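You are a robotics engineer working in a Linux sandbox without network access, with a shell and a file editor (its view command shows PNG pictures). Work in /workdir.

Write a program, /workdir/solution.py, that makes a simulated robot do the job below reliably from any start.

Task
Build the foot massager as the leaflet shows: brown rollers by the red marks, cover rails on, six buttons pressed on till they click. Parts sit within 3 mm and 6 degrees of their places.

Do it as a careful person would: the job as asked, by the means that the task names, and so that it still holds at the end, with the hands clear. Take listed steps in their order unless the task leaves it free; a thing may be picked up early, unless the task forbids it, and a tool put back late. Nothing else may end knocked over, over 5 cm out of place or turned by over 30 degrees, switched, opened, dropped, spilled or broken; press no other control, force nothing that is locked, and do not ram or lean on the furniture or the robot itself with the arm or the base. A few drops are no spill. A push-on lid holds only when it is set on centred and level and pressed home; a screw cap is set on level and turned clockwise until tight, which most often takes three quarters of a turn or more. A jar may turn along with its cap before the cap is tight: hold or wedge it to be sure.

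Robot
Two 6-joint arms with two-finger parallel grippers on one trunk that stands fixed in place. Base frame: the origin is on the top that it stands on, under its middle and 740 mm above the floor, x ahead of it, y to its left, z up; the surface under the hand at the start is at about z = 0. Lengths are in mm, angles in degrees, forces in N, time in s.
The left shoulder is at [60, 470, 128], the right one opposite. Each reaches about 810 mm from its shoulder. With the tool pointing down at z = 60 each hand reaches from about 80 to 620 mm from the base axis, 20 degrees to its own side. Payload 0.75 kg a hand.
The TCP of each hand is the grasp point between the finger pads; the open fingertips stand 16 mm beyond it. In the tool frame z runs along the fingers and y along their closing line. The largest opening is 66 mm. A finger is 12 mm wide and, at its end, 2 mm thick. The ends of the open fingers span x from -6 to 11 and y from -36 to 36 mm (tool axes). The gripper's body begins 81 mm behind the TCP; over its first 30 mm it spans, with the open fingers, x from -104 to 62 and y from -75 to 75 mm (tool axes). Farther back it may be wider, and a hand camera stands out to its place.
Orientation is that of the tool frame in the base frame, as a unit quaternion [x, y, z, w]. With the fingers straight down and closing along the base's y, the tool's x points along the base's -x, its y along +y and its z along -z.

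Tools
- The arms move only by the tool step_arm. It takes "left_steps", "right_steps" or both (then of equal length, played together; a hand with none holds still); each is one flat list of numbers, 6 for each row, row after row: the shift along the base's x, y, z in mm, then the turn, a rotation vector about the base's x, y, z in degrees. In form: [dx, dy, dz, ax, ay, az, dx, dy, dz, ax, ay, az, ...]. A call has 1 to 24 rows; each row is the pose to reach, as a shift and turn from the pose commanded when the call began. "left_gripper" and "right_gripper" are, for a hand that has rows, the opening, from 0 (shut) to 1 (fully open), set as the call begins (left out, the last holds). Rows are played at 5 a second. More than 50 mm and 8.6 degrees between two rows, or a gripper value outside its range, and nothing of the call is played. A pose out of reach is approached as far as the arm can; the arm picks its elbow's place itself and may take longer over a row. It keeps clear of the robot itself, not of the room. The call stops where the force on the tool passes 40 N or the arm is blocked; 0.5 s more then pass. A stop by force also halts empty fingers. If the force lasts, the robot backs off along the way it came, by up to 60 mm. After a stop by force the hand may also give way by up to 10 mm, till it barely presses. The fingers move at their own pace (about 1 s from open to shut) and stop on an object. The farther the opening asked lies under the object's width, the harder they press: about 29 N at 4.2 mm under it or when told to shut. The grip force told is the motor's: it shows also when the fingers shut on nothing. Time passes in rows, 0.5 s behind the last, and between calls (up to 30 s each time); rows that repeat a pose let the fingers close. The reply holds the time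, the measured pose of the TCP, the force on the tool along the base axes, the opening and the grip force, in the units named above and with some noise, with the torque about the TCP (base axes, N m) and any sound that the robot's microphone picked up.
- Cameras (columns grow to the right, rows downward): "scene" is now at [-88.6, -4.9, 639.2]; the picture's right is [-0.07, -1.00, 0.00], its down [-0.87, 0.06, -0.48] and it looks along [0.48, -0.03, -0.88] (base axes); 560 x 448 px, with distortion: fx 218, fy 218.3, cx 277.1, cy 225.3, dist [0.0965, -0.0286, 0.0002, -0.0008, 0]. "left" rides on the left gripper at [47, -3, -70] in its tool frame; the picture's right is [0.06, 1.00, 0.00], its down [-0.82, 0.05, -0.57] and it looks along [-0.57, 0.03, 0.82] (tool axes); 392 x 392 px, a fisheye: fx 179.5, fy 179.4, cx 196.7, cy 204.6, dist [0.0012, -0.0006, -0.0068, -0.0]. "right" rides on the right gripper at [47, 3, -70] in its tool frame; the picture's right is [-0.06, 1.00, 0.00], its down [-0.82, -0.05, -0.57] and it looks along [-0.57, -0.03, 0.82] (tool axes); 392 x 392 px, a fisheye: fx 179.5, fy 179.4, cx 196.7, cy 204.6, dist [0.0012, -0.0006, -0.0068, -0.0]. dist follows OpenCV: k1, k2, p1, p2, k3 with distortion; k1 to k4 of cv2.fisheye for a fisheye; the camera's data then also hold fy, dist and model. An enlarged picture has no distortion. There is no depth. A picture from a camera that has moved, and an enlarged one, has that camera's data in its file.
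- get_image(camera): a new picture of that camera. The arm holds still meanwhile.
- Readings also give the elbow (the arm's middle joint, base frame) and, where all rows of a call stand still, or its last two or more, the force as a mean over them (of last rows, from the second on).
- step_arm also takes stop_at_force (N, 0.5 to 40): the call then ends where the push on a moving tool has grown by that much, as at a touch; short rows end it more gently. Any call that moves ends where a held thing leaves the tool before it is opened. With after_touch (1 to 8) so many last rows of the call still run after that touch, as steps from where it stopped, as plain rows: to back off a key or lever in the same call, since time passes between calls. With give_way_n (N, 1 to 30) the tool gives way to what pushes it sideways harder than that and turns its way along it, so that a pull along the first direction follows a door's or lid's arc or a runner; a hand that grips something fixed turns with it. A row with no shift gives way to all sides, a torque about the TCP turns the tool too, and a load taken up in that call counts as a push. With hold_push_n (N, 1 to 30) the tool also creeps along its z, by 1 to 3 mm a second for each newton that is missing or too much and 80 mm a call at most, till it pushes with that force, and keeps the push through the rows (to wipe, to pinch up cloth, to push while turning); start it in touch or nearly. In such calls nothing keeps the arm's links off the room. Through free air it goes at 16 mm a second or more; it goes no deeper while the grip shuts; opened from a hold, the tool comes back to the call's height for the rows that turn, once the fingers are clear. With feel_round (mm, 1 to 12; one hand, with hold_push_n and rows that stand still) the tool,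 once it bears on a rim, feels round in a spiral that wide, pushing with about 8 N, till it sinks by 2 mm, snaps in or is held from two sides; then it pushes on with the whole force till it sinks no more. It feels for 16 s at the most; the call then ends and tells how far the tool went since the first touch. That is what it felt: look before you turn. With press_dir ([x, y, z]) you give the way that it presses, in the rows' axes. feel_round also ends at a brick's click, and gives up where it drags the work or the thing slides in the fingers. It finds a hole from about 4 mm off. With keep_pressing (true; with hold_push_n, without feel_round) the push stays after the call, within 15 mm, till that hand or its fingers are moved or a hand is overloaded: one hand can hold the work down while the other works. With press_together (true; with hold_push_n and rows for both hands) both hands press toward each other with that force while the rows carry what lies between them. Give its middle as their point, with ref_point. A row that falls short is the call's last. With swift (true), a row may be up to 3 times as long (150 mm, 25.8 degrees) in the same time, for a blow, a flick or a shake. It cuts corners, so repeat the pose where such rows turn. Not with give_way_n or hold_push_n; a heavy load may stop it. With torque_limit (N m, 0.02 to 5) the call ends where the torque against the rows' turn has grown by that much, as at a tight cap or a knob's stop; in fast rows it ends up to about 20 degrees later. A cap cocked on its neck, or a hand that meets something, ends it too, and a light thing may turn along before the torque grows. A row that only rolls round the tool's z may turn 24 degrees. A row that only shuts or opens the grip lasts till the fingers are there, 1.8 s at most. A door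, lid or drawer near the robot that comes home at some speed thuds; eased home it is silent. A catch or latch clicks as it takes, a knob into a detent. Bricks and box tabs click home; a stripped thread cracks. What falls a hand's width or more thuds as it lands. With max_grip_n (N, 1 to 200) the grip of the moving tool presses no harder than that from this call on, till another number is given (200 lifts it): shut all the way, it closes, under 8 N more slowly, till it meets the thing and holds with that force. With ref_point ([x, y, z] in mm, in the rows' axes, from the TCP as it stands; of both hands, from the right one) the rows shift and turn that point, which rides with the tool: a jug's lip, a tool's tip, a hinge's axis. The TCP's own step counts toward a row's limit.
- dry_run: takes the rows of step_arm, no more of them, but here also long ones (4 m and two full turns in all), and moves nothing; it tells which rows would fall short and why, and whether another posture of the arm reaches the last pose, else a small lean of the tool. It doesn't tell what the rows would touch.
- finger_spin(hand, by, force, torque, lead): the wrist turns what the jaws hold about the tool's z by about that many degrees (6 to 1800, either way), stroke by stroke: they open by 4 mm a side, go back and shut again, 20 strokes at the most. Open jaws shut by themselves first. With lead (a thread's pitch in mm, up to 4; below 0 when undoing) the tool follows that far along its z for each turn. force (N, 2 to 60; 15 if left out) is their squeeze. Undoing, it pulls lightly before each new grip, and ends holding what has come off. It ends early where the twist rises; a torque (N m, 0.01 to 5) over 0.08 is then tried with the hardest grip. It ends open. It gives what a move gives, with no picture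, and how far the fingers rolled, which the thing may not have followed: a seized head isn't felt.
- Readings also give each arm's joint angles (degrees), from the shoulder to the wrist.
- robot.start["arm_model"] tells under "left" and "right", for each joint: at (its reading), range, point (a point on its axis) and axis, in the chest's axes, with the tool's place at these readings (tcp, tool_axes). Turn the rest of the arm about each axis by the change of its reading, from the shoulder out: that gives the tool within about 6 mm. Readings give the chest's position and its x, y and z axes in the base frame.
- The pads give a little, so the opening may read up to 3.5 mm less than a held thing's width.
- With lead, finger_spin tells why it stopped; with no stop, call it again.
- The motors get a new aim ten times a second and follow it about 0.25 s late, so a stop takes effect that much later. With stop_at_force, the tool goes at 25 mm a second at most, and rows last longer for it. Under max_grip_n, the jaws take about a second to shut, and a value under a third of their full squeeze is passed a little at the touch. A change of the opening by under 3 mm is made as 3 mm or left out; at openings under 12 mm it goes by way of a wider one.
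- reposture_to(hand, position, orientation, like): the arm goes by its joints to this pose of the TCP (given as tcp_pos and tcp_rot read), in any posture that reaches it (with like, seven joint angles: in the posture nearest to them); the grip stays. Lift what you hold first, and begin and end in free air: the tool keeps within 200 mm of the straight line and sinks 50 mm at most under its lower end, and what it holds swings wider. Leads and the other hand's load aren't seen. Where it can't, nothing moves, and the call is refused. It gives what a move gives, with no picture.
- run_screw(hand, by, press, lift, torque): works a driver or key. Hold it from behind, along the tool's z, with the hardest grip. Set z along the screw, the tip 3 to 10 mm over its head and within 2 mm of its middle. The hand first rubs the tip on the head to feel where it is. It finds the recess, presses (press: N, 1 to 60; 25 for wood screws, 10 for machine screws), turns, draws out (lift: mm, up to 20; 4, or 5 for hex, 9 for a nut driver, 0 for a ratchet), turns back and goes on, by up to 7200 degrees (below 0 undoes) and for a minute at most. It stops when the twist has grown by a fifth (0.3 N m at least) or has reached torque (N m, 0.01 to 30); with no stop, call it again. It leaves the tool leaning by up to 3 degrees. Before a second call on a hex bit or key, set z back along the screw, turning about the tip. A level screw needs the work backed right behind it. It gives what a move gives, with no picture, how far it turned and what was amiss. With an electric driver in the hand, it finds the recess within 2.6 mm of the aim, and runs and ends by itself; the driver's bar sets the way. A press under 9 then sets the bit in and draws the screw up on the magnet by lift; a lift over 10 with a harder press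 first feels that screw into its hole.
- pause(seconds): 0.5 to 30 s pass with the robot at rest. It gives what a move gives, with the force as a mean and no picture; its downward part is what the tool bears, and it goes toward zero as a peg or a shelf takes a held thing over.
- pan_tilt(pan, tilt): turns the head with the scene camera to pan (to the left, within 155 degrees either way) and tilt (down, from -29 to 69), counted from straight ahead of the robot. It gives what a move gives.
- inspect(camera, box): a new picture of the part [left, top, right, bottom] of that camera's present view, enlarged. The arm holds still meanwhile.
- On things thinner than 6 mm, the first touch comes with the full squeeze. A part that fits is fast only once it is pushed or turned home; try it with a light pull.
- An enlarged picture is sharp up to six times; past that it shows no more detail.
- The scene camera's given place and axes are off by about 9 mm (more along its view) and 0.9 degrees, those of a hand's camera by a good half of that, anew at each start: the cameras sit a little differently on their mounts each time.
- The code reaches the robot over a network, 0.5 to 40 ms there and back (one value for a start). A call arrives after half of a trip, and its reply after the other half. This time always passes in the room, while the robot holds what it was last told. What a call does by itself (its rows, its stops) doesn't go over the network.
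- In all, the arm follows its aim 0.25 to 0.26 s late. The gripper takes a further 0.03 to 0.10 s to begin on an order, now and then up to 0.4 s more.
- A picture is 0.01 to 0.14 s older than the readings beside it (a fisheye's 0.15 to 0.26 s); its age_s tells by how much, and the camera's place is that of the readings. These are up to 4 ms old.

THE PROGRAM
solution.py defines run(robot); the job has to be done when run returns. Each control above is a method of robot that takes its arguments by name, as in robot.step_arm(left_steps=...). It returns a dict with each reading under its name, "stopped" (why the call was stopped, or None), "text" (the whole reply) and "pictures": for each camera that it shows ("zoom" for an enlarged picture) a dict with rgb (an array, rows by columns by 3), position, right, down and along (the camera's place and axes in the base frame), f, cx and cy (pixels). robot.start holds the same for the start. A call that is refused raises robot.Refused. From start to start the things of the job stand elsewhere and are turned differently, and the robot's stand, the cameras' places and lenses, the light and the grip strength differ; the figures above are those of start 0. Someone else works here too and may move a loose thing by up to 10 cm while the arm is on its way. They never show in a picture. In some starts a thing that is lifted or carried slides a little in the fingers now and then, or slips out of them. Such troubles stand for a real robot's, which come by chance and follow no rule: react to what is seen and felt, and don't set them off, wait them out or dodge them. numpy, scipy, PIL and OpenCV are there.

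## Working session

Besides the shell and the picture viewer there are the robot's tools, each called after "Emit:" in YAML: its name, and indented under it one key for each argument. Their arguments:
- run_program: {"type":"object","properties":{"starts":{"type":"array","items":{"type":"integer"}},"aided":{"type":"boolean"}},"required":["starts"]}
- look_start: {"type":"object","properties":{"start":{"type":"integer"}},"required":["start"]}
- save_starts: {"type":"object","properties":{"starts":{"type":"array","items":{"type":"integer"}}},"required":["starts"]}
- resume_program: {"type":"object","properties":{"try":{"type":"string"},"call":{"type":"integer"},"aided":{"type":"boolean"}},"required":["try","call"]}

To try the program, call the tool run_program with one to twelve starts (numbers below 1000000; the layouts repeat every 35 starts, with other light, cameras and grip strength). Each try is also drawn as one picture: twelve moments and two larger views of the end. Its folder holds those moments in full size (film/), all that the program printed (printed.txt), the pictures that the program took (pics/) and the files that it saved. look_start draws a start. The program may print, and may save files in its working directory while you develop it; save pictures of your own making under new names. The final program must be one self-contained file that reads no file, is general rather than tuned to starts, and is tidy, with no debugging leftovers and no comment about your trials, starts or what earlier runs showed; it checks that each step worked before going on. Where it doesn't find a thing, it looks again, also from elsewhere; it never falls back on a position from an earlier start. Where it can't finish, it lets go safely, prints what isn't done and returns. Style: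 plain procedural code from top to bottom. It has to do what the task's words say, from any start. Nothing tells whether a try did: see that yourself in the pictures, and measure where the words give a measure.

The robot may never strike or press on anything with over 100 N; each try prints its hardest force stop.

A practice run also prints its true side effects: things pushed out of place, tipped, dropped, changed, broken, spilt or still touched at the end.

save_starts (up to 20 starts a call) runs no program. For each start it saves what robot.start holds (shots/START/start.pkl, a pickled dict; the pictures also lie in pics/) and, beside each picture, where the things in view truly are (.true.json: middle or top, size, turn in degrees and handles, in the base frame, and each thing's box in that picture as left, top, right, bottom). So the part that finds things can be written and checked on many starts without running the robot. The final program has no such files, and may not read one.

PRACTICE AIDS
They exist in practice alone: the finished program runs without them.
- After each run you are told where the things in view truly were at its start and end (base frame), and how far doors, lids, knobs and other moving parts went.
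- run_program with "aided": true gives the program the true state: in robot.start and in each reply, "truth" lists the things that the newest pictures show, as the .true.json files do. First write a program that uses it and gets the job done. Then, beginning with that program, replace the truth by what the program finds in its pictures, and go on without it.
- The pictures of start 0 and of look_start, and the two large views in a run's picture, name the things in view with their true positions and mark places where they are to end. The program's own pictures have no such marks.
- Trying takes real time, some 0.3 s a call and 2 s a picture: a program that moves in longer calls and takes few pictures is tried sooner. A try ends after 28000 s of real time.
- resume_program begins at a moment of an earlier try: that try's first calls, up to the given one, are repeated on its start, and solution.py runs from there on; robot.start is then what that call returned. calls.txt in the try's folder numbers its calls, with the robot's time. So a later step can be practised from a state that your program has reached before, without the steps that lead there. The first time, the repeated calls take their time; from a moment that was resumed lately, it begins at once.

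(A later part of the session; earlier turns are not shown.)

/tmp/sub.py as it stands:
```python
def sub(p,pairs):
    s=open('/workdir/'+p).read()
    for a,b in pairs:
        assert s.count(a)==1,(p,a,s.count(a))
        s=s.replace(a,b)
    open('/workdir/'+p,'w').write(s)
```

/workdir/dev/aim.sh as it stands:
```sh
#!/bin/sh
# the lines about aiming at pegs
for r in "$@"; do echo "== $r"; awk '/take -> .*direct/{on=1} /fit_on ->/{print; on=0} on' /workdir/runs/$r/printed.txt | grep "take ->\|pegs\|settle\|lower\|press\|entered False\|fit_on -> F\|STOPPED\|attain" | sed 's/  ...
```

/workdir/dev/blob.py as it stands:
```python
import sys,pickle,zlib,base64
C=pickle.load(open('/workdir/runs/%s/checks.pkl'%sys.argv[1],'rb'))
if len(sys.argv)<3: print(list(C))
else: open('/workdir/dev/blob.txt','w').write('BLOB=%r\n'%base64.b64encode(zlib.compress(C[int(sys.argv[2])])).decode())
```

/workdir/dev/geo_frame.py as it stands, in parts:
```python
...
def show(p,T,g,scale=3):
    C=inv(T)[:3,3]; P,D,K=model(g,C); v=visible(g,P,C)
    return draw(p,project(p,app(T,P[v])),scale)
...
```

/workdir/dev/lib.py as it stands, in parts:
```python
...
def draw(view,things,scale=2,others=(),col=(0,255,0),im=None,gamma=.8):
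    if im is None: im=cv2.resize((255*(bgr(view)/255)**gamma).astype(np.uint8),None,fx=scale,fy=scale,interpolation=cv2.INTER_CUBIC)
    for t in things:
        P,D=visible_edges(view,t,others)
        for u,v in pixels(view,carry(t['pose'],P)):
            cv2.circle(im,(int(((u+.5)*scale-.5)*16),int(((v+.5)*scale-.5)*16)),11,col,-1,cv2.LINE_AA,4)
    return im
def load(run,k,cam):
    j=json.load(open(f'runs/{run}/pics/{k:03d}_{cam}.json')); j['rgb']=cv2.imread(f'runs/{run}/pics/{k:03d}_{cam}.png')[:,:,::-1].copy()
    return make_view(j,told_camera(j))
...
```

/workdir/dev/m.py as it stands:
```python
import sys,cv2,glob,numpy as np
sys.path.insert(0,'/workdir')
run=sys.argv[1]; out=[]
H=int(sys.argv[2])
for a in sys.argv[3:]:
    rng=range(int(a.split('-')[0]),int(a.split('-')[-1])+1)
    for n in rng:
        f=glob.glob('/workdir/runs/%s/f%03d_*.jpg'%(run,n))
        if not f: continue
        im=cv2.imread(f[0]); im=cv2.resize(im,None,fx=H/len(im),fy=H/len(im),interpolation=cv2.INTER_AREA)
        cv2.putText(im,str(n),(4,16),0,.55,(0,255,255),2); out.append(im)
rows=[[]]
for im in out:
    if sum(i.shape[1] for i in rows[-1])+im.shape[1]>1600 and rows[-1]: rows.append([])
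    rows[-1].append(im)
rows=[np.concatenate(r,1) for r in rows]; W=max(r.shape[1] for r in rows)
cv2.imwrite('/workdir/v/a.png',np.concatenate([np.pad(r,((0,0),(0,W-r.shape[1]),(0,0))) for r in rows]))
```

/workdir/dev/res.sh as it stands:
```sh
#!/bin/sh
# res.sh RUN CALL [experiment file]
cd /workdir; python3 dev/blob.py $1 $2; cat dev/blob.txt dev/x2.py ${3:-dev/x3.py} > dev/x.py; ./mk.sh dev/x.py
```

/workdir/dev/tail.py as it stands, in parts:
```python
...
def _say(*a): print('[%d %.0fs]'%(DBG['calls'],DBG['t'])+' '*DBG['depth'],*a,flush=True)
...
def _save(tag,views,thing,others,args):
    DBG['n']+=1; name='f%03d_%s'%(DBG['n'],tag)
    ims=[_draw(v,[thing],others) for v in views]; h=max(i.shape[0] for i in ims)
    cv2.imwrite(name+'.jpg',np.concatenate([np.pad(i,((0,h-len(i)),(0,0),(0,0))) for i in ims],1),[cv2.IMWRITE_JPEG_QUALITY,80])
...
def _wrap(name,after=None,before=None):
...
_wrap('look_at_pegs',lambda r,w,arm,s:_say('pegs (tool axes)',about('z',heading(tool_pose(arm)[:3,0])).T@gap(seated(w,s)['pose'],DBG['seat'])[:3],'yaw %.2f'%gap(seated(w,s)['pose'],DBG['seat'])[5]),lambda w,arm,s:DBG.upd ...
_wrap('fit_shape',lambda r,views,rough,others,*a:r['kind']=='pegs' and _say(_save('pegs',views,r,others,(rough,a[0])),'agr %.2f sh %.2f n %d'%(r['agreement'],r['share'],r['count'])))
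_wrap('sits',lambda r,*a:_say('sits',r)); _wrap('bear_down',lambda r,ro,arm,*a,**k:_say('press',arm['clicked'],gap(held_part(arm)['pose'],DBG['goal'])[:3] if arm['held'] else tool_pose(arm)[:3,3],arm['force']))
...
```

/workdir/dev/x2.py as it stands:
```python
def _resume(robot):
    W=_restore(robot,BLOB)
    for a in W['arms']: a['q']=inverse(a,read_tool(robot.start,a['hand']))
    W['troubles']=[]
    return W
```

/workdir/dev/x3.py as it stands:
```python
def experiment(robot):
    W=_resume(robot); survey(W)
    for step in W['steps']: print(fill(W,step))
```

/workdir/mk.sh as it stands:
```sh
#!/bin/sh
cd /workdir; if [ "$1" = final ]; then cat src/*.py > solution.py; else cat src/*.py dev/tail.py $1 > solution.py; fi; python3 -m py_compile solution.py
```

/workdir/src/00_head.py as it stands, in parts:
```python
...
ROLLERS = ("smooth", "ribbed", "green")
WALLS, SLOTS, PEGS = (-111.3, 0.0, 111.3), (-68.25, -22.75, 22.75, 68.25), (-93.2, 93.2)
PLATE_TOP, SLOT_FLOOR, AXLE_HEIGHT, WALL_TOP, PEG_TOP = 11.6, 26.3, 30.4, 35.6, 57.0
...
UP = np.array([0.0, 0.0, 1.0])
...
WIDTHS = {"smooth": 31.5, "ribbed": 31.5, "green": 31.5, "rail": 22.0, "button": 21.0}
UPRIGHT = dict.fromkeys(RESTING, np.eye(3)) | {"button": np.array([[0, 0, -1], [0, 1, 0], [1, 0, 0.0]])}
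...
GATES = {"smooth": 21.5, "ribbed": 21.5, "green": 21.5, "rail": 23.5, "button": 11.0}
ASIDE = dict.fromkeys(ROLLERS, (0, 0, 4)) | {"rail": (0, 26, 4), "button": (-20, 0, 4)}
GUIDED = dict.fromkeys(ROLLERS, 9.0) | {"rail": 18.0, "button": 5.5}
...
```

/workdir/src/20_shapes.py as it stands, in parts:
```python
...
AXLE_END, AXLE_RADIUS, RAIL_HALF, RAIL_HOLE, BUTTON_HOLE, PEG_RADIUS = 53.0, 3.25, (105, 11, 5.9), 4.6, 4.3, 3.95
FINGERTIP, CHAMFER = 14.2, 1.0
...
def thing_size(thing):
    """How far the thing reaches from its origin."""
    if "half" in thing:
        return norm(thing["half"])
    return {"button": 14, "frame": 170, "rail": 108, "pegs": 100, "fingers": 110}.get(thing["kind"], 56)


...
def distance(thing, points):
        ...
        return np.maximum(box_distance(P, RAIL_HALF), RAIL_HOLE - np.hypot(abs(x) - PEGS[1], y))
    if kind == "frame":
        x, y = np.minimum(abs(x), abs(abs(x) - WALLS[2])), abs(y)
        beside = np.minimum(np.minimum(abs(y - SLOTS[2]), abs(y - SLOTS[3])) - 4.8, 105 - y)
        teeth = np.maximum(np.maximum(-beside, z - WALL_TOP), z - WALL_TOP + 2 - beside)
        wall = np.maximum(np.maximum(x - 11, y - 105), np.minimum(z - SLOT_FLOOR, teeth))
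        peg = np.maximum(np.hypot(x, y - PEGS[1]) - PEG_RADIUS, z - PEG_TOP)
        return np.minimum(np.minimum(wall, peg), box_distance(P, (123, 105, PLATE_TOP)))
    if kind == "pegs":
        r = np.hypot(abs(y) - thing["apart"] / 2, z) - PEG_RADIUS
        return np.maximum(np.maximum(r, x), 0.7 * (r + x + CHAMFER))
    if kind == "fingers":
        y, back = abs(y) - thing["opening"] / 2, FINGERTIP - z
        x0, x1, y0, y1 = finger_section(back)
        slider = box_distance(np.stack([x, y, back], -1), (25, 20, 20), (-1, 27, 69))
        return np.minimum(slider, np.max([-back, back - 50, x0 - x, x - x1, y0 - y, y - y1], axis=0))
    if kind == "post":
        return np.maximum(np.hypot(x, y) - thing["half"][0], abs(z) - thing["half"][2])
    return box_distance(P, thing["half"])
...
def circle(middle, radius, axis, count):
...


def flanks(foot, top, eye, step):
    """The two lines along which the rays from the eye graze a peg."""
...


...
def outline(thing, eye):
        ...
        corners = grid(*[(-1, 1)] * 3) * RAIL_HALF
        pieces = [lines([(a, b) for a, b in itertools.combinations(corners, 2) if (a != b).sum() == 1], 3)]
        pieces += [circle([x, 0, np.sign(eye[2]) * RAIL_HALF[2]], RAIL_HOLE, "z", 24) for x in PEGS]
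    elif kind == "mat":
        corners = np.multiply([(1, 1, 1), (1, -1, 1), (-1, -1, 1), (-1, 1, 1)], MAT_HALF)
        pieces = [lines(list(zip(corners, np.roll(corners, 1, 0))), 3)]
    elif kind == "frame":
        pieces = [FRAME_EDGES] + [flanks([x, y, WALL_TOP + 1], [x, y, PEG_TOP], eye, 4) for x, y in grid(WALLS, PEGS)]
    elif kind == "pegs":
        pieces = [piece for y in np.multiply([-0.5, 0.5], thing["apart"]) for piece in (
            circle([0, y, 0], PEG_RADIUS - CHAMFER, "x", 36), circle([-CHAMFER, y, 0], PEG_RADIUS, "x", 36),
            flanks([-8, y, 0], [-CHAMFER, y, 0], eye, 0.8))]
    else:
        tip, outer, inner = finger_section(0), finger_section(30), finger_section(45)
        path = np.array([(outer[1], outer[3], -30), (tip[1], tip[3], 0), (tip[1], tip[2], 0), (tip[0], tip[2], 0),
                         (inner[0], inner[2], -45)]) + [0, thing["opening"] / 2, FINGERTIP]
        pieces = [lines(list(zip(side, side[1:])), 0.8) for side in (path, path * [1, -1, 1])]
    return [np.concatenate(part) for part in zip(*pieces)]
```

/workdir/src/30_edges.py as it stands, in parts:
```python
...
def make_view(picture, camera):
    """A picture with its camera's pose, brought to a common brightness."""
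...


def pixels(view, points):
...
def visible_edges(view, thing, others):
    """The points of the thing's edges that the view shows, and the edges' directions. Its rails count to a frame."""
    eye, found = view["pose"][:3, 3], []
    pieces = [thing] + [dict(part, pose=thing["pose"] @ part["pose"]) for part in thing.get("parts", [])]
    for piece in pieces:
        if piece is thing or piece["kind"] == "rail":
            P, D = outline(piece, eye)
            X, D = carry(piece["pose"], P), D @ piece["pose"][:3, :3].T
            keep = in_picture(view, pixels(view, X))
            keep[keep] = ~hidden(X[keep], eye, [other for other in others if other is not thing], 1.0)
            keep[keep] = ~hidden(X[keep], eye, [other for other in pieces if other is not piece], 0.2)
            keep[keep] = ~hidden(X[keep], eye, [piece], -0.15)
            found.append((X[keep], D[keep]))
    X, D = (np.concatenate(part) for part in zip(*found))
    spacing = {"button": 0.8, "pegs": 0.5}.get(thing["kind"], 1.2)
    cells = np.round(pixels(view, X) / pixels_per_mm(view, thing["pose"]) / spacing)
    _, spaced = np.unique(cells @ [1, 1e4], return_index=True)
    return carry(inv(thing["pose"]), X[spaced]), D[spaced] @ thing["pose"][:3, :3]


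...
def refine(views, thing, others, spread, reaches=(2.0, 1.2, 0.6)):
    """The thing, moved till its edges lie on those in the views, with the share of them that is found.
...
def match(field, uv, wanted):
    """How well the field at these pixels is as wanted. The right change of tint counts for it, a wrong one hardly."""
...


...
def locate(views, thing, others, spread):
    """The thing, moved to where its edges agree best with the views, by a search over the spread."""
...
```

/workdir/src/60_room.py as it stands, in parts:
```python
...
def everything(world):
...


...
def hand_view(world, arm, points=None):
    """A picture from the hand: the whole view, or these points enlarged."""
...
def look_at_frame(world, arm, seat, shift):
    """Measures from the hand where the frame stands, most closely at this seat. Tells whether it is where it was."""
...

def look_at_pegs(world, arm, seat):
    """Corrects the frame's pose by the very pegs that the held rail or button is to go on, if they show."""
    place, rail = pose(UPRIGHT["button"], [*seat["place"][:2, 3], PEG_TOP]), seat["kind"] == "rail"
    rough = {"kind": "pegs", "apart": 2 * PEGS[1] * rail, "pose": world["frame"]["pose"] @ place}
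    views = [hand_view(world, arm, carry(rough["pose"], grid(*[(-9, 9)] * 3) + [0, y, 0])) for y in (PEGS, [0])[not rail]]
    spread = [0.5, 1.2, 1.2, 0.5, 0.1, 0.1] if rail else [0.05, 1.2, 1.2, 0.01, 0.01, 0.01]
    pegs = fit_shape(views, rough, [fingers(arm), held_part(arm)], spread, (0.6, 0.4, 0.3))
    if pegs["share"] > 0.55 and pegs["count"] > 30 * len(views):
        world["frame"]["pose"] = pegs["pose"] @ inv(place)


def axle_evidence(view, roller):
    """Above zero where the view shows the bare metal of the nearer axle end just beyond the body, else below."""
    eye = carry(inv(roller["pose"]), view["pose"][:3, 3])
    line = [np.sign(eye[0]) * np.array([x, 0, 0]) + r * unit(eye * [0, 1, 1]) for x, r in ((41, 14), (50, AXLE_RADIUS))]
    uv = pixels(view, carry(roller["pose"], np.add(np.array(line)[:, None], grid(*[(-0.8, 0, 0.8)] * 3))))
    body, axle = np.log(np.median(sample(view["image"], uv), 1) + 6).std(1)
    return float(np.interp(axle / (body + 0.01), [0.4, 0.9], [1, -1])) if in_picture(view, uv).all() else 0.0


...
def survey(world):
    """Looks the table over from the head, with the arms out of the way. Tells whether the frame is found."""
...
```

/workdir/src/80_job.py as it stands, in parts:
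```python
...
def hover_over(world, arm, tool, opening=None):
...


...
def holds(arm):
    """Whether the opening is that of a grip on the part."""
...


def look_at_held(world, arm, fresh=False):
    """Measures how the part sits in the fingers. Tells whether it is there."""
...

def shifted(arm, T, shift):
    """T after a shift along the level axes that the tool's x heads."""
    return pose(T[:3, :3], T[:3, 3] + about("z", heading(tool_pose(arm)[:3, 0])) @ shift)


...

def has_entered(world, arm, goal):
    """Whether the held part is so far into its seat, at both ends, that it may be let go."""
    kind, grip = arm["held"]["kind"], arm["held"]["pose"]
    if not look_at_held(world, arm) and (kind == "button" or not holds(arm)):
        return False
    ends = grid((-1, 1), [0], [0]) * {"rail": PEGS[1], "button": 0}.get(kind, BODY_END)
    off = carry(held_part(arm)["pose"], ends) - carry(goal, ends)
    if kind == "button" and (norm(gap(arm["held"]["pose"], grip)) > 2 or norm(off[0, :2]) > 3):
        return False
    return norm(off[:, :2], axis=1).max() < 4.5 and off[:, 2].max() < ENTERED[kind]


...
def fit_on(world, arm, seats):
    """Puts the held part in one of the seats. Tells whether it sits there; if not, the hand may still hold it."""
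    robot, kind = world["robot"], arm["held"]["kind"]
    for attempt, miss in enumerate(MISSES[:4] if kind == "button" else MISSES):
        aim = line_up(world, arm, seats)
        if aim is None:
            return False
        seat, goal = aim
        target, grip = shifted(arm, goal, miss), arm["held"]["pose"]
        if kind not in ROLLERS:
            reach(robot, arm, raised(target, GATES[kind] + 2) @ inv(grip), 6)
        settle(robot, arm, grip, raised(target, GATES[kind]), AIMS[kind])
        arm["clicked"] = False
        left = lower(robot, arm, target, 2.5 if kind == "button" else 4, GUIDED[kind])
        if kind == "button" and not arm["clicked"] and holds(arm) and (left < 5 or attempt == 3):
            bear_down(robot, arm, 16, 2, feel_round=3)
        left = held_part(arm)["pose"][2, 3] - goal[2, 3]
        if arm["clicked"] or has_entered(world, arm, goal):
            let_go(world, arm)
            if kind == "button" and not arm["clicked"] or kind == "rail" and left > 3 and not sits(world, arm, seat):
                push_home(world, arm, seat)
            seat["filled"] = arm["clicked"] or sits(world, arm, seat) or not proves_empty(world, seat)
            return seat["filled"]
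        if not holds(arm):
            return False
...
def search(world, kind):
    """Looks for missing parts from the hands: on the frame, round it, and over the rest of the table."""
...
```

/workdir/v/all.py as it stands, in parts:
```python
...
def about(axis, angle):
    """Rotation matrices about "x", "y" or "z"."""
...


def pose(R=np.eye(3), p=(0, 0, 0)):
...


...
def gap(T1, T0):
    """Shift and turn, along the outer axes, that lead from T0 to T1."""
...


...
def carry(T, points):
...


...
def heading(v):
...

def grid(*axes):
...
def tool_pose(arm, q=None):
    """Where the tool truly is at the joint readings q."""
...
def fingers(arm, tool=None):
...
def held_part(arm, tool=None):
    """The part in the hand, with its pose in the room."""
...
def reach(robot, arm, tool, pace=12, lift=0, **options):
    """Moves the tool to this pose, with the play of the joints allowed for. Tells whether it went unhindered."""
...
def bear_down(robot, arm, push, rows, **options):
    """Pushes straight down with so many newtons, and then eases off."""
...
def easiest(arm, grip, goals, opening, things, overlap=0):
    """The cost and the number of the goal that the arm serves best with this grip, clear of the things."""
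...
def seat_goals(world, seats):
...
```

View /workdir/v/a.png

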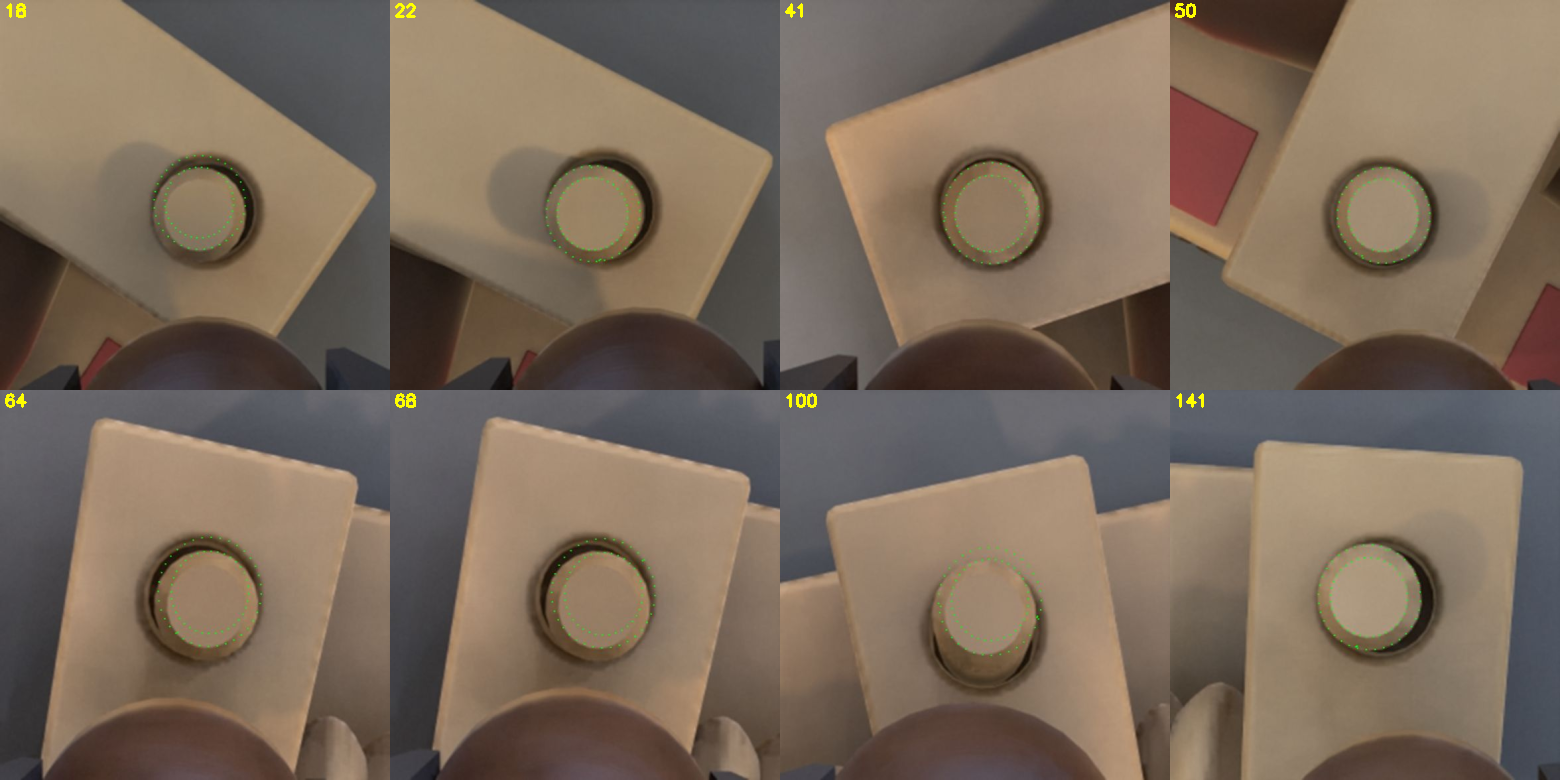

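```bash
cd /workdir; python3 - <<'E'
import sys,re; sys.path.insert(0,'/tmp')
from sub import sub
sub('src/20_shapes.py',[
('''"rail": 108, "pegs": 100, "fingers": 110}''','''"peg": 14, "rail": 108, "fingers": 110}'''),
('''    if kind == "pegs":
        r = np.hypot(abs(y) - thing["apart"] / 2, z) - PEG_RADIUS
''','''    if kind == "peg":
        r = np.hypot(y, z) - PEG_RADIUS
'''),
('''    elif kind == "pegs":
        pieces = [piece for y in np.multiply([-0.5, 0.5], thing["apart"]) for piece in (
            circle([0, y, 0], PEG_RADIUS - CHAMFER, "x", 36), circle([-CHAMFER, y, 0], PEG_RADIUS, "x", 36),
            flanks([-8, y, 0], [-CHAMFER, y, 0], eye, 0.8))]
''','''    elif kind == "peg":
        pieces = [circle([0, 0, 0], PEG_RADIUS - CHAMFER, "x", 36), circle([-CHAMFER, 0, 0], PEG_RADIUS, "x", 36),
                  flanks([-8, 0, 0], [-CHAMFER, 0, 0], eye, 0.8)]
'''),
])
sub('src/30_edges.py',[('"pegs": 0.5','"peg": 0.5')])
s=open('src/60_room.py').read()
a=s.index('def look_at_pegs'); b=s.index('def axle_evidence')
s=s[:a]+'''def fit_peg(view, rough, others):
    """The top of a peg as the view shows it near the rough pose. Its rings lie close, so many places are tried."""
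    level, steps = np.array([0.01, 1, 1, 0.01, 0.01, 0.01]), np.arange(-2, 3) * 0.7
    near = locate([view], rough, others, 1.8 * level)
    fits = [refine([view], dict(rough, pose=near["pose"] @ pose(p=shift)), others, 0.6 * level, (0.5, 0.35, 0.3))
            for shift in grid([0], steps, steps)]
    return max(fits, key=lambda fit: fit["share"])


def look_at_pegs(world, arm, seat):
    """Corrects the frame's pose by the very pegs that the held rail or button is to go on. Tells whether they show."""
    T, (x, y, _), eye = world["frame"]["pose"], seat["place"][:3, 3], (tool_pose(arm) @ arm["mount"])[:3, 3]
    due = carry(T, grid([x], PEGS if seat["kind"] == "rail" else [y], [PEG_TOP]))
    due, found = due[np.argsort(norm(due - eye, axis=1))], []
    for top in due:
        view = hand_view(world, arm, top + grid(*[(-9, 9)] * 3))
        peg = fit_peg(view, {"kind": "peg", "pose": pose(UPRIGHT["button"], top)}, [fingers(arm), held_part(arm)])
        if peg["share"] < 0.58 or peg["count"] < 30:
            return False
        found.append(peg["pose"][:3, 3])
    swing = heading(found[-1] - found[0]) - heading(due[-1] - due[0])
    world["frame"]["pose"] = pose(about("z", swing), found[0]) @ pose(p=-due[0]) @ T
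    return True


def look_at_seat(world, arm, seat, shift):
    """Measures from the hand where the held part has to go. Tells whether the frame is where it was."""
    found = look_at_frame(world, arm, seat, shift)
    return seat["kind"] not in ROLLERS and look_at_pegs(world, arm, seat) or found


'''+s[b:]
open('src/60_room.py','w').write(s)
s=open('src/80_job.py').read()
a=s.index('def shifted'); b=s.index('def has_entered')
s=s[:a]+'''def shifted(goal, grip, shift):
    """The goal after a shift along level axes, whose x heads as that of the tool with this grip does."""
    return pose(goal[:3, :3], goal[:3, 3] + about("z", heading((goal @ inv(grip))[:3, 0])) @ shift)


def line_up(world, arm, seats):
    """Brings the held part over one of the seats, so that it doesn't hide the pegs. Gives seat and goal, or None."""
    robot, kind = world["robot"], arm["held"]["kind"]
    aside = ASIDE[kind] + (GATES[kind] + 4) * UP
    for _ in range(4):
        goals, grip = seat_goals(world, seats), arm["held"]["pose"]
        _, k = easiest(arm, grip, goals, WIDTHS[kind] + 5, everything(world), 3)
        if k is None:
            return None
        seat, place = seats[k * len(seats) // len(goals)], inv(world["frame"]["pose"]) @ goals[k]
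        if norm(gap(goals[k], held_part(arm)["pose"]) * [1, 1, 0, 1, 1, 1]) > 12:
            if not (hover_over(world, arm, shifted(goals[k], grip, aside) @ inv(grip)) and look_at_held(world, arm)):
                return None
            if norm(gap(arm["held"]["pose"], grip)) > 8:
                continue
            if not look_at_seat(world, arm, seat, 4):
                survey(world)
                continue
        grip = arm["held"]["pose"]
        reach(robot, arm, shifted(world["frame"]["pose"] @ place, grip, aside) @ inv(grip), 8)
        if not look_at_held(world, arm):
            return None
        if not look_at_seat(world, arm, seat, 2):
            survey(world)
        elif norm(gap(arm["held"]["pose"], grip)) < 8:
            return seat, world["frame"]["pose"] @ place
    return None


'''+s[b:]
open('src/80_job.py','w').write(s)
sub('src/80_job.py',[
('''        seat, goal = aim
        target, grip = shifted(arm, goal, miss), arm["held"]["pose"]
''','''        (seat, goal), grip = aim, arm["held"]["pose"]
        target = shifted(goal, grip, miss)
'''),
('''        if kind == "button" and not arm["clicked"] and holds(arm) and (left < 5 or attempt == 3):
            bear_down(robot, arm, 16, 2, feel_round=3)
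''','''        if kind == "button" and not arm["clicked"] and holds(arm) and left < 4:
            bear_down(robot, arm, 16, 10)
        elif kind == "button" and not arm["clicked"] and holds(arm) and attempt == 3:
            bear_down(robot, arm, 16, 2, feel_round=3)
''')])
sub('src/00_head.py',[('''(0, 0, 4)) | {"rail": (0, 26, 4), "button": (-20, 0, 4)}''','''(0, 0, 0)) | {"rail": (0, 26, 0), "button": (-20, 0, 0)}''')])
sub('dev/tail.py',[
("""_wrap('fit_shape',lambda r,views,rough,others,*a:r['kind']=='pegs' and _say(_save('pegs',views,r,others,(rough,a[0])),'agr %.2f sh %.2f n %d'%(r['agreement'],r['share'],r['count'])))""",
"""_wrap('fit_peg',lambda r,view,rough,others:_say(_save('pegs',[view],r,others,(rough,None)),gap(r['pose'],rough['pose'])[:2],'sh %.2f n %d'%(r['share'],r['count'])))""")])
E
cat > dev/g8.py <<'E'
exec(open('/workdir/dev/lib.py').read())
ims=[]
for run in sys.argv[1:]:
    rec,W=pickle.load(open(f'runs/{run}/log.pkl','rb'))
    for name,views,(rough,spread),others,thing in rec:
        if 'pegs' in name:
            v=make_view(views[0],views[0]['pose']); t=time.time()
            f=fit_peg(v,dict(kind='peg',pose=rough['pose']),others)
            print(name,gap(f['pose'],rough['pose'])[:2],'%.2f %d'%(f['share'],f['count']),'%.1fs'%(time.time()-t))
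            ims.append(cv2.getRectSubPix(draw(v,[f],1.5,others),(260,260),tuple(pixels(v,f['pose'][:3,3])*1.5)))
ims+= [0*ims[0]]*(-len(ims)%6)
cv2.imwrite('v/a.png',np.concatenate([np.concatenate(ims[i:i+6],1) for i in range(0,len(ims),6)]))
E
export OMP_NUM_THREADS=1; python3 dev/g8.py 027_start101
```

```text
f018_pegs [0.37 0.63] 0.92 66 0.3s
f022_pegs [0.1 0.7] 0.77 58 0.3s
f041_pegs [ 0.31 -0.17] 0.89 66 0.3s
f050_pegs [ 0.01 -0.62] 0.93 67 0.3s
f064_pegs [-0.32 -0.51] 0.88 63 0.3s
f068_pegs [-0.45 -0.5 ] 0.90 65 0.3s
f072_pegs [-0.43 -0.45] 0.81 60 0.4s
f076_pegs [-0.24 -0.37] 0.86 62 0.3s
f100_pegs [-0.04  0.  ] 0.63 47 0.3s
f141_pegs [-0.17  0.64] 0.93 71 0.3s
```

View /workdir/v/a.png

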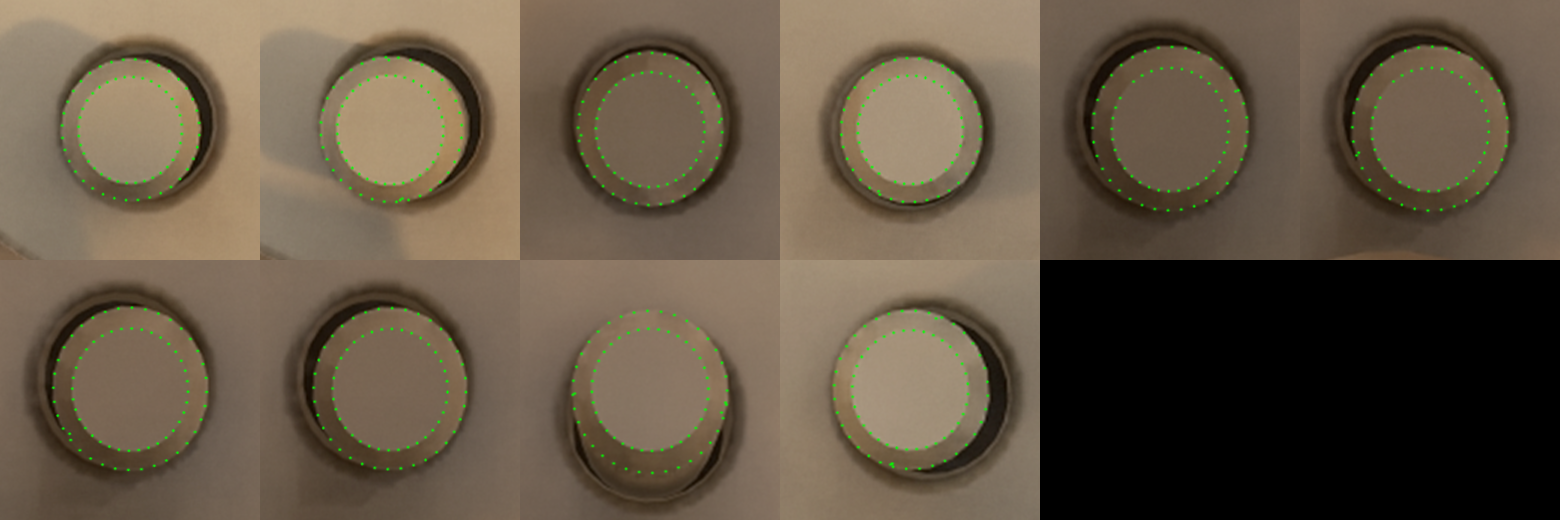

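```bash
cd /workdir; dev/res.sh 026_start83 408
```

```text
(no output)
```

Emit:
resume_program:
  try: "026_start83"
  call: 408

```text
start 83: the program ran to its end; ended at 1290 s after 494 calls; force stops 0; side effects: none; picture: runs/028_start83/film.png
truly, at the start (base frame, mm): roller frame middle [293.0, -7.0, 29.0], turned 179.0 degrees; smooth foot roller middle [392.0, 270.0, 23.0], turned -95.0 degrees; ribbed foot roller middle [232.0, 297.0, 23.0], turned -54.0 degrees; knobbed foot roller middle [458.0, 264.0, 23.0], turned -95.0 degrees; ribbed foot roller middle [325.0, 276.0, 23.0], turned -95.0 degrees; smooth foot roller middle [323.0, -200.0, 23.0], turned -90.0 degrees; ribbed foot roller middle [455.0, -200.0, 23.0], turned -90.0 degrees; knobbed foot roller middle [170.0, -252.0, 19.0], turned -15.0 degrees; ribbed foot roller middle [389.0, -200.0, 23.0], turned -90.0 degrees; cover rail middle [366.0, 353.0, 14.0], turned -95.0 degrees; cover rail middle [370.0, 404.0, 14.0], turned -95.0 degrees; cover rail middle [355.0, -281.0, 14.0], turned -90.0 degrees; wooden button middle [166.0, -338.0, 9.0], turned -147.0 degrees; wooden button middle [280.0, -333.0, 17.0], turned -90.0 degrees; wooden button middle [330.0, -333.0, 17.0], turned -90.0 degrees; wooden button middle [380.0, -333.0, 17.0], turned -90.0 degrees
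truly, at the end (base frame, mm): roller frame middle [293.0, -6.0, 29.0], turned 179.0 degrees; smooth foot roller middle [238.0, 63.0, 31.0], turned 179.0 degrees; ribbed foot roller middle [348.0, 16.0, 31.0], turned -1.0 degrees; knobbed foot roller middle [348.0, -31.0, 31.0], turned -1.0 degrees; ribbed foot roller middle [237.0, 18.0, 31.0], turned 179.0 degrees; smooth foot roller middle [349.0, 62.0, 31.0], turned -1.0 degrees; ribbed foot roller middle [348.0, -76.0, 31.0], turned 179.0 degrees; knobbed foot roller middle [237.0, -29.0, 31.0], turned 179.0 degrees; ribbed foot roller middle [237.0, -74.0, 31.0], turned -1.0 degrees; cover rail middle [293.0, -7.0, 42.0], turned 179.0 degrees; cover rail middle [403.0, -8.0, 42.0], turned 179.0 degrees; cover rail middle [182.0, -5.0, 42.0], turned -1.0 degrees; wooden button middle [183.0, 88.0, 57.0], turned 97.0 degrees; wooden button middle [180.0, -98.0, 57.0], turned -105.0 degrees; wooden button middle [402.0, -101.0, 57.0], turned 160.0 degrees; wooden button middle [291.0, -99.0, 57.0], turned -121.0 degrees
0.86  0.5  -1.03] [-3.23 -5.17  7.02]
[494 1290s]  fit_on -> True
True
                                                                                                                                                                                                                                                                                                                                                                                                                                                                                                                                                                                                                                                                                                                                                                                                                                                                                                                                                                                                                                                                                                                                                                                                                                                                                  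                                                                                                                                                                                                                                                                                                                                                                                                                                                                                                                                                                                                                                                                                                                                                                                                                                                                                                                                                                                                                                                                                                                                                                                                              
left: [] real 384 s, cpu 61
```

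```bash
cd /workdir; dev/aim.sh 028_start83 | grep -v settle | sed 's/f[0-9]*_pegs//'
```

```text
== 028_start83
[18] take -> ('right', 'direct', 'cost 0.1', 'tilt 1', 'open', 21.1)
[29]  [0.07 0.13] sh 0.44 n 34
[29] pegs [0. 0. 0.] yaw 0.00
[37]  [0.17 0.25] sh 0.39 n 31
[37] pegs [0. 0. 0.] yaw 0.00
[43] lower [0.44 0.9 20.71 0.19 -0.33 -0.14] [-0.01 0.86 9.54] tool [-0.9 0.43]
[46] entered False [0.75 1.73 20.63 -0.14 -0.5 0.07]
[55]  [0.09 0.24] sh 0.37 n 30
[55] pegs [0. 0. 0.] yaw 0.00
[72] lower [0.33 -0.93 -0.34 0.12 -0.59 -0.08] [-0.29 0.65 5.3 ] tool [0.92 0.35]
[98] take -> ('left', 'direct', 'cost 0.2', 'tilt 0', 'open', 21.1)
[107]  [0.07 -0.08] sh 0.52 n 39
[107] pegs [0. 0. 0.] yaw 0.00
[115]  [0.26 -0.23] sh 0.63 n 50
[116]  [-0.19 1.16] sh 0.77 n 55
[116] pegs [-0.23 -0.03 -0. ] yaw -0.14
[125] lower [1.37 -0.18 21.44 0.02 -0.28 0.18] [1.7 -2.94 10.55] tool [-0.16 -1.37]
[128] entered False [1.38 -1.01 21.13 0.2 -0.28 0.15]
[137]  [0.11 -0.15] sh 0.55 n 42
[137] pegs [0. 0. 0.] yaw 0.00
[155] lower [-0.03 0.93 0.04 0.64 -0.87 0.05] [0.42 -0.39 2.99] tool [0.93 0.05]
[181] take -> ('left', 'direct', 'cost 0.7', 'tilt 9', 'open', 21.1)
[190]  [0.11 -0.16] sh 0.62 n 45
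[191]  [-0.2 0.99] sh 0.73 n 44
[191] pegs [-0.16 0.05 0.01] yaw -0.10
[199]  [0.01 -0.23] sh 0.53 n 43
[199] pegs [0. 0. 0.] yaw 0.00
[213] lower [0.06 0.89 0.13 1.53 -1.34 0.14] [0.44 -0.52 4.26] tool [0.89 -0.04]
[239] take -> ('right', 'direct', 'cost 1.8', 'tilt 21', 'open', 19.9)
[245]  [-0.51 0.28] sh 0.74 n 54
[245] pegs [0.42 -0.4 -0.01] yaw 0.00
[250]  [-0.41 0.22] sh 0.63 n 46
[250] pegs [0.34 -0.32 -0. ] yaw 0.00
[263] lower [0.01 -0.17 0.86 0.19 -1.99 1.12] [0.96 0.74 9.93] tool [0.04 0.17]
[281] take -> ('right', 'direct', 'cost 1.8', 'tilt 22', 'open', 19.9)
[287]  [-0.28 0.42] sh 0.76 n 55
[287] pegs [0.42 0.29 -0. ] yaw 0.00
[292]  [-0.29 0.17] sh 0.78 n 56
[292] pegs [0.17 0.29 -0. ] yaw 0.00
[305] lower [0.67 -0.33 1.21 -0.73 -0.82 -1.05] [0.39 -1.57 7.88] tool [-0.31 -0.68]
[308] press True [0.8 0.17 -0.91] [-3.44 -3.69 7.55]
[313] attain -> False [-2.01 -0.8 -5.97 -0.62 0.45 0.48] [-0.1 0.44 -3.8 ]
[327] take -> ('right', 'direct', 'cost 1.9', 'tilt 22', 'open', 19.5)
[333]  [-0.25 0.64] sh 0.77 n 58
[333] pegs [0.41 -0.55 0. ] yaw 0.00
[338]  [-0.25 0.55] sh 0.70 n 51
[338] pegs [0.39 -0.47 0. ] yaw 0.00
[352] lower [0.22 0.11 1.41 -0.53 -1.82 0.17] [-0.04 -1.18 7.84] tool [-0.18 -0.17]
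[356] press True [0.23 -0.16 0.14] [-0.94 -2.15 6.51]
[373] take -> ('right', 'direct', 'cost 1.9', 'tilt 21', 'open', 19.5)
[379]  [-0.13 0.08] sh 0.83 n 60
[379] pegs [0.12 0.1 0. ] yaw 0.00
[384]  [-0.12 0.17] sh 0.80 n 60
[384] pegs [0.2 0.05 0. ] yaw 0.00
[395] lower [0.45 0.23 0.97 -0.56 -0.94 -0.8 ] [-1.03 -4.51 7.07] tool [0.05 -0.5 ]
[399] press True [0.21 0.97 -1.08] [-2.19 -7.43 4.31]
[404] attain -> False [-1.94 -1.19 -5.89 -0.8 0.32 -0.01] [0.37 1.77 -3.43]
[418] take -> ('right', 'direct', 'cost 2.1', 'tilt 23', 'open', 19.9)
[424]  [0.06 0.1 ] sh 0.79 n 57
[424] pegs [0.09 -0.08 -0. ] yaw 0.00
[429]  [0.12 0.16] sh 0.78 n 57
[429] pegs [0.14 -0.13 -0. ] yaw 0.00
[443] lower [0.67 -0.28 1.19 -0.58 -0.6 -0.62] [2.2 3.48 7.79] tool [-0.35 -0.63]
[447] press True [0.47 -0.36 -0.46] [-3.34 -7.19 5.91]
[467] take -> ('right', 'direct', 'cost 3.5', 'tilt 29', 'open', 19.9)
[473]  [-0.07 0.17] sh 0.92 n 54
[473] pegs [0.15 0.09 -0. ] yaw 0.00
[478]  [-0.11 0.23] sh 0.84 n 62
[478] pegs [0.21 0.14 -0. ] yaw 0.00
[486] lower [0.73 -0.01 0.34 -0.92 -0.06 -0.56] [3.66 3.91 5.86] tool [0.11 -0.72]
[490] press True [0.86 0.5 -1.03] [-3.23 -5.17 7.02]
```

```bash
cd /workdir; cat > dev/s2.py <<'E'
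exec(open('/workdir/dev/lib.py').read())
import re
for run in sys.argv[1:]:
    L=pickle.load(open(f'runs/{run}/lags.pkl','rb')); W=pickle.load(open(f'runs/{run}/log.pkl','rb'))[1]
    arms={a['hand']:a for a in W['arms']}; kind=None
    for l in open(f'runs/{run}/printed.txt'):
        m=re.search(r'TAKE (\w+)',l)
        if m: kind=m[1]; n=0
        m=re.search(r'held True (.*) open',l)
        if m: held=m[1]
        m=re.match(r'\[(\d+) \d+s\] +entered (\w+) \[(.*?)\]',l)
        if m and kind=='rail':
            c=int(m[1]); i=max(i for i,x in enumerate(L) if x[0]<=c); x=L[i]; a=arms[x[1]]; n+=1
            T=tool_pose(a,x[3]); R=about('z',heading(T[:3,0])); off=np.array(m[3].split(),float)
            if m[2]=='True': print(run[4:],c,x[1][0],'try',n,'tool',R.T@off[:3],R.T@off[3:],held)
E
python3 dev/s2.py 026_start83 026_start124 026_start94 026_start101 028_start83 024_start66 024_start48 024_start89| sed 's/  */ /g; s/\[ /[/g'; grep "_pegs" runs/028_start83/printed.txt | head -9 | cut -c1-60
```

```text
start83 478 r try 2 tool [-0.59 0.26 0.01] [0.73 -0.08 -0.08] (-42.0 0.4 10.0|-180 91)
start83 569 l try 3 tool [-0.16 -0.05 0.38] [-0.47 -0.02 0.22] (-42.8 -0.0 9.5|-180 91)
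start83 802 r try 1 tool [-0.54 0.82 0.79] [0.88 -0.14 -0.23] (-41.2 0.8 15.2|180 84)
start124 444 l try 1 tool [0.19 0.29 1.73] [-1.12 -0.54 0.05] (-42.6 -0.1 10.0|-180 90)
start124 494 r try 1 tool [0.49 -0.43 0.8 ] [0.23 -0.62 -0.05] (-42.3 -0.6 9.0|180 91)
start124 550 l try 1 tool [0.55 1.12 1.52] [1.56 1.29 0.29] (47.1 -0.2 20.1|180 100)
start94 427 r try 1 tool [0.24 0.12 0.96] [-1.18 -0.81 0.05] (-42.1 -0.0 14.3|-180 88)
start94 482 l try 1 tool [-0.5 0.09 7.5 ] [0.95 0.1 0.12] (-42.1 1.2 8.8|180 92)
start94 534 l try 1 tool [0.28 -0.08 1.63] [1.31 -2.55 -0.11] (-42.2 1.5 15.1|180 83)
start101 430 r try 1 tool [0.07 0.03 1.68] [-1.34 -0.4 -0.2 ] (-41.9 -0.7 10.5|-180 91)
start101 480 l try 1 tool [-0.1 -0.14 2.21] [1.43 0.85 -0.13] (-41.4 0.6 9.7|180 92)
start101 530 l try 1 tool [0.23 0.13 0.76] [0.51 -0.81 0.14] (-42.3 0.7 10.2|180 91)
start83 75 r try 2 tool [0.02 0.23 -0.45] [0.75 -0.09 0.13] (-42.3 0.4 11.0|-180 90)
start83 158 l try 2 tool [0.26 -0.3 0.02] [-0.78 -0.29 -0.01] (-41.9 0.1 10.7|180 90)
start83 216 l try 1 tool [-0.1 -0.28 1.13] [-1.2 -0.58 -0.06] (-41.4 0.0 15.7|180 83)
start66 445 r try 1 tool [0.63 0.57 0.15] [-1.17 -0.93 -0.12] (-41.8 0.8 13.1|180 89)
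start66 497 l try 1 tool [0.44 0.1 0.78] [1.79 -0.25 -0.12] (-43.0 -0.3 9.2|180 91)
start66 551 l try 1 tool [0.05 0.08 -0.16] [1.09 -0.77 0.06] (-42.4 -0.3 10.0|180 91)
start48 470 r try 1 tool [0.21 0.47 1.47] [0.45 0.14 -0.02] (-42.4 -0.3 9.5|-180 90)
start48 544 l try 2 tool [0.83 0.3 0.31] [-0.92 0.09 0.02] (-42.7 1.2 9.7|180 90)
start48 599 l try 1 tool [-2.16 2.12 1.21] [0.08 0.14 0.07] (3.3 1.1 10.0|180 96)
start89 489 l try 2 tool [0.54 0.19 0.25] [-1.51 0.02 -0.03] (-42.3 0.5 9.8|180 90)
start89 539 r try 1 tool [0.7 -0.47 0.28] [0.34 0.12 -0.11] (-42.3 -0.2 9.1|180 91)
[29 685s]     f010_pegs [0.07 0.13] sh 0.44 n 34
[37 689s]     f013_pegs [0.17 0.25] sh 0.39 n 31
[55 706s]     f017_pegs [0.09 0.24] sh 0.37 n 30
[107 769s]     f025_pegs [ 0.07 -0.08] sh 0.52 n 39
[115 773s]     f028_pegs [ 0.26 -0.23] sh 0.63 n 50
[116 773s]     f029_pegs [-0.19  1.16] sh 0.77 n 55
[137 793s]     f033_pegs [ 0.11 -0.15] sh 0.55 n 42
[190 856s]     f041_pegs [ 0.11 -0.16] sh 0.62 n 45
[191 856s]     f042_pegs [-0.2   0.99] sh 0.73 n 44
```

```bash
cd /workdir; awk -F'[[ ]' '($2>=30 && $2<=76)||($2>=108 && $2<=158)' runs/028_start83/printed.txt | sed 's/  */ /g; s/\[ /[/g' | grep -v "held True" | cut -c1-130; python3 dev/m.py 028_start83 390 13 17 28 29 11 14
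```

```text
[33 689s] f011_rail (-42.3 0.1 10.3|-179 91) moved [-0.04 0.03 -0.05 0.03 0.06 -0.02] agr 0.96
[36 689s] f012_frame (296.8 -6.9 0.5|179 90) moved [0.03 -0.03 0.51 0.02 0.1 -0.01] agr 0.67 sh 0.72
[37 689s] f013_pegs [0.17 0.25] sh 0.39 n 31
[37 689s] pegs (tool axes) [0. 0. 0.] yaw 0.00
[39 694s] settle True [-0.19 0.21 1.57 -0.38 0.08 0.04]
[43 700s] lower [0.44 0.9 20.71 0.19 -0.33 -0.14] [-0.01 0.86 9.54] tool [-0.9 0.43]
[46 700s] f014_rail (-42.3 0.1 10.7|-179 90) moved [0.03 0.08 0.42 0.34 0.47 -0.1 ] agr 1.05
[46 700s] entered False [0.75 1.73 20.63 -0.14 -0.5 0.07]
[51 706s] f015_rail (-42.3 0.2 10.7|-180 90) moved [0.02 0.01 0.02 -0.17 -0. -0.02] agr 0.96
[54 706s] f016_frame (296.8 -7.0 0.5|179 90) moved [0.08 -0.1 0.55 0.02 0.09 -0. ] agr 0.67 sh 0.70
[55 706s] f017_pegs [0.09 0.24] sh 0.37 n 30
[55 706s] pegs (tool axes) [0. 0. 0.] yaw 0.00
[60 715s] settle True [-0.01 0.17 2.24 -0.19 0.08 -0.01]
[72 732s] lower [0.33 -0.93 -0.34 0.12 -0.59 -0.08] [-0.29 0.65 5.3 ] tool [0.92 0.35]
[75 732s] f018_rail (-42.3 0.3 11.0|-180 90) moved [0.01 0.17 0.27 0.14 0.45 -0.21] agr 0.94
[75 732s] entered True [0.23 -0.02 -0.45 -0.1 -0.75 0.13]
[111 773s] f026_rail (-41.9 0.1 11.0|180 90) moved [0.01 0. 0.06 -0.07 -0. -0.01] agr 0.97
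[114 773s] f027_frame (297.6 -6.4 0.4|179 90) moved [0.36 0.21 0.38 0.03 -0.1 0.08] agr 0.72 sh 0.80
[115 773s] f028_pegs [0.26 -0.23] sh 0.63 n 50
[116 773s] f029_pegs [-0.19 1.16] sh 0.77 n 55
[116 773s] pegs (tool axes) [-0.23 -0.03 -0. ] yaw -0.14
[123 785s] settle True [0.01 0.13 -0.24 0.33 0.22 0.15]
[125 788s] lower [1.37 -0.18 21.44 0.02 -0.28 0.18] [1.7 -2.94 10.55] tool [-0.16 -1.37]
[128 788s] f030_rail (-41.9 0.1 11.0|180 90) moved [-0. 0. 0.01 0.07 0.09 -0. ] agr 1.06
[128 788s] entered False [1.38 -1.01 21.13 0.2 -0.28 0.15]
[133 793s] f031_rail (-41.9 0.1 11.0|180 90) moved [-0.01 -0.01 -0.02 0.07 -0.04 -0.01] agr 0.98
[136 793s] f032_frame (297.6 -6.4 0.3|179 90) moved [-0. 0.26 0.32 0.06 -0.09 0.1 ] agr 0.72 sh 0.80
[137 793s] f033_pegs [0.11 -0.15] sh 0.55 n 42
[137 793s] pegs (tool axes) [0. 0. 0.] yaw 0.00
[146 808s] settle True [0.42 -0.01 0.23 0.34 0.22 0.22]
[155 820s] lower [-0.03 0.93 0.04 0.64 -0.87 0.05] [0.42 -0.39 2.99] tool [0.93 0.05]
[158 820s] f034_rail (-41.9 0.1 10.7|180 90) moved [-0.01 0. -0.36 0.16 -0.45 -0. ] agr 0.85
[158 820s] entered True [0.3 0.26 0.02 0.28 -0.78 -0.01]
```

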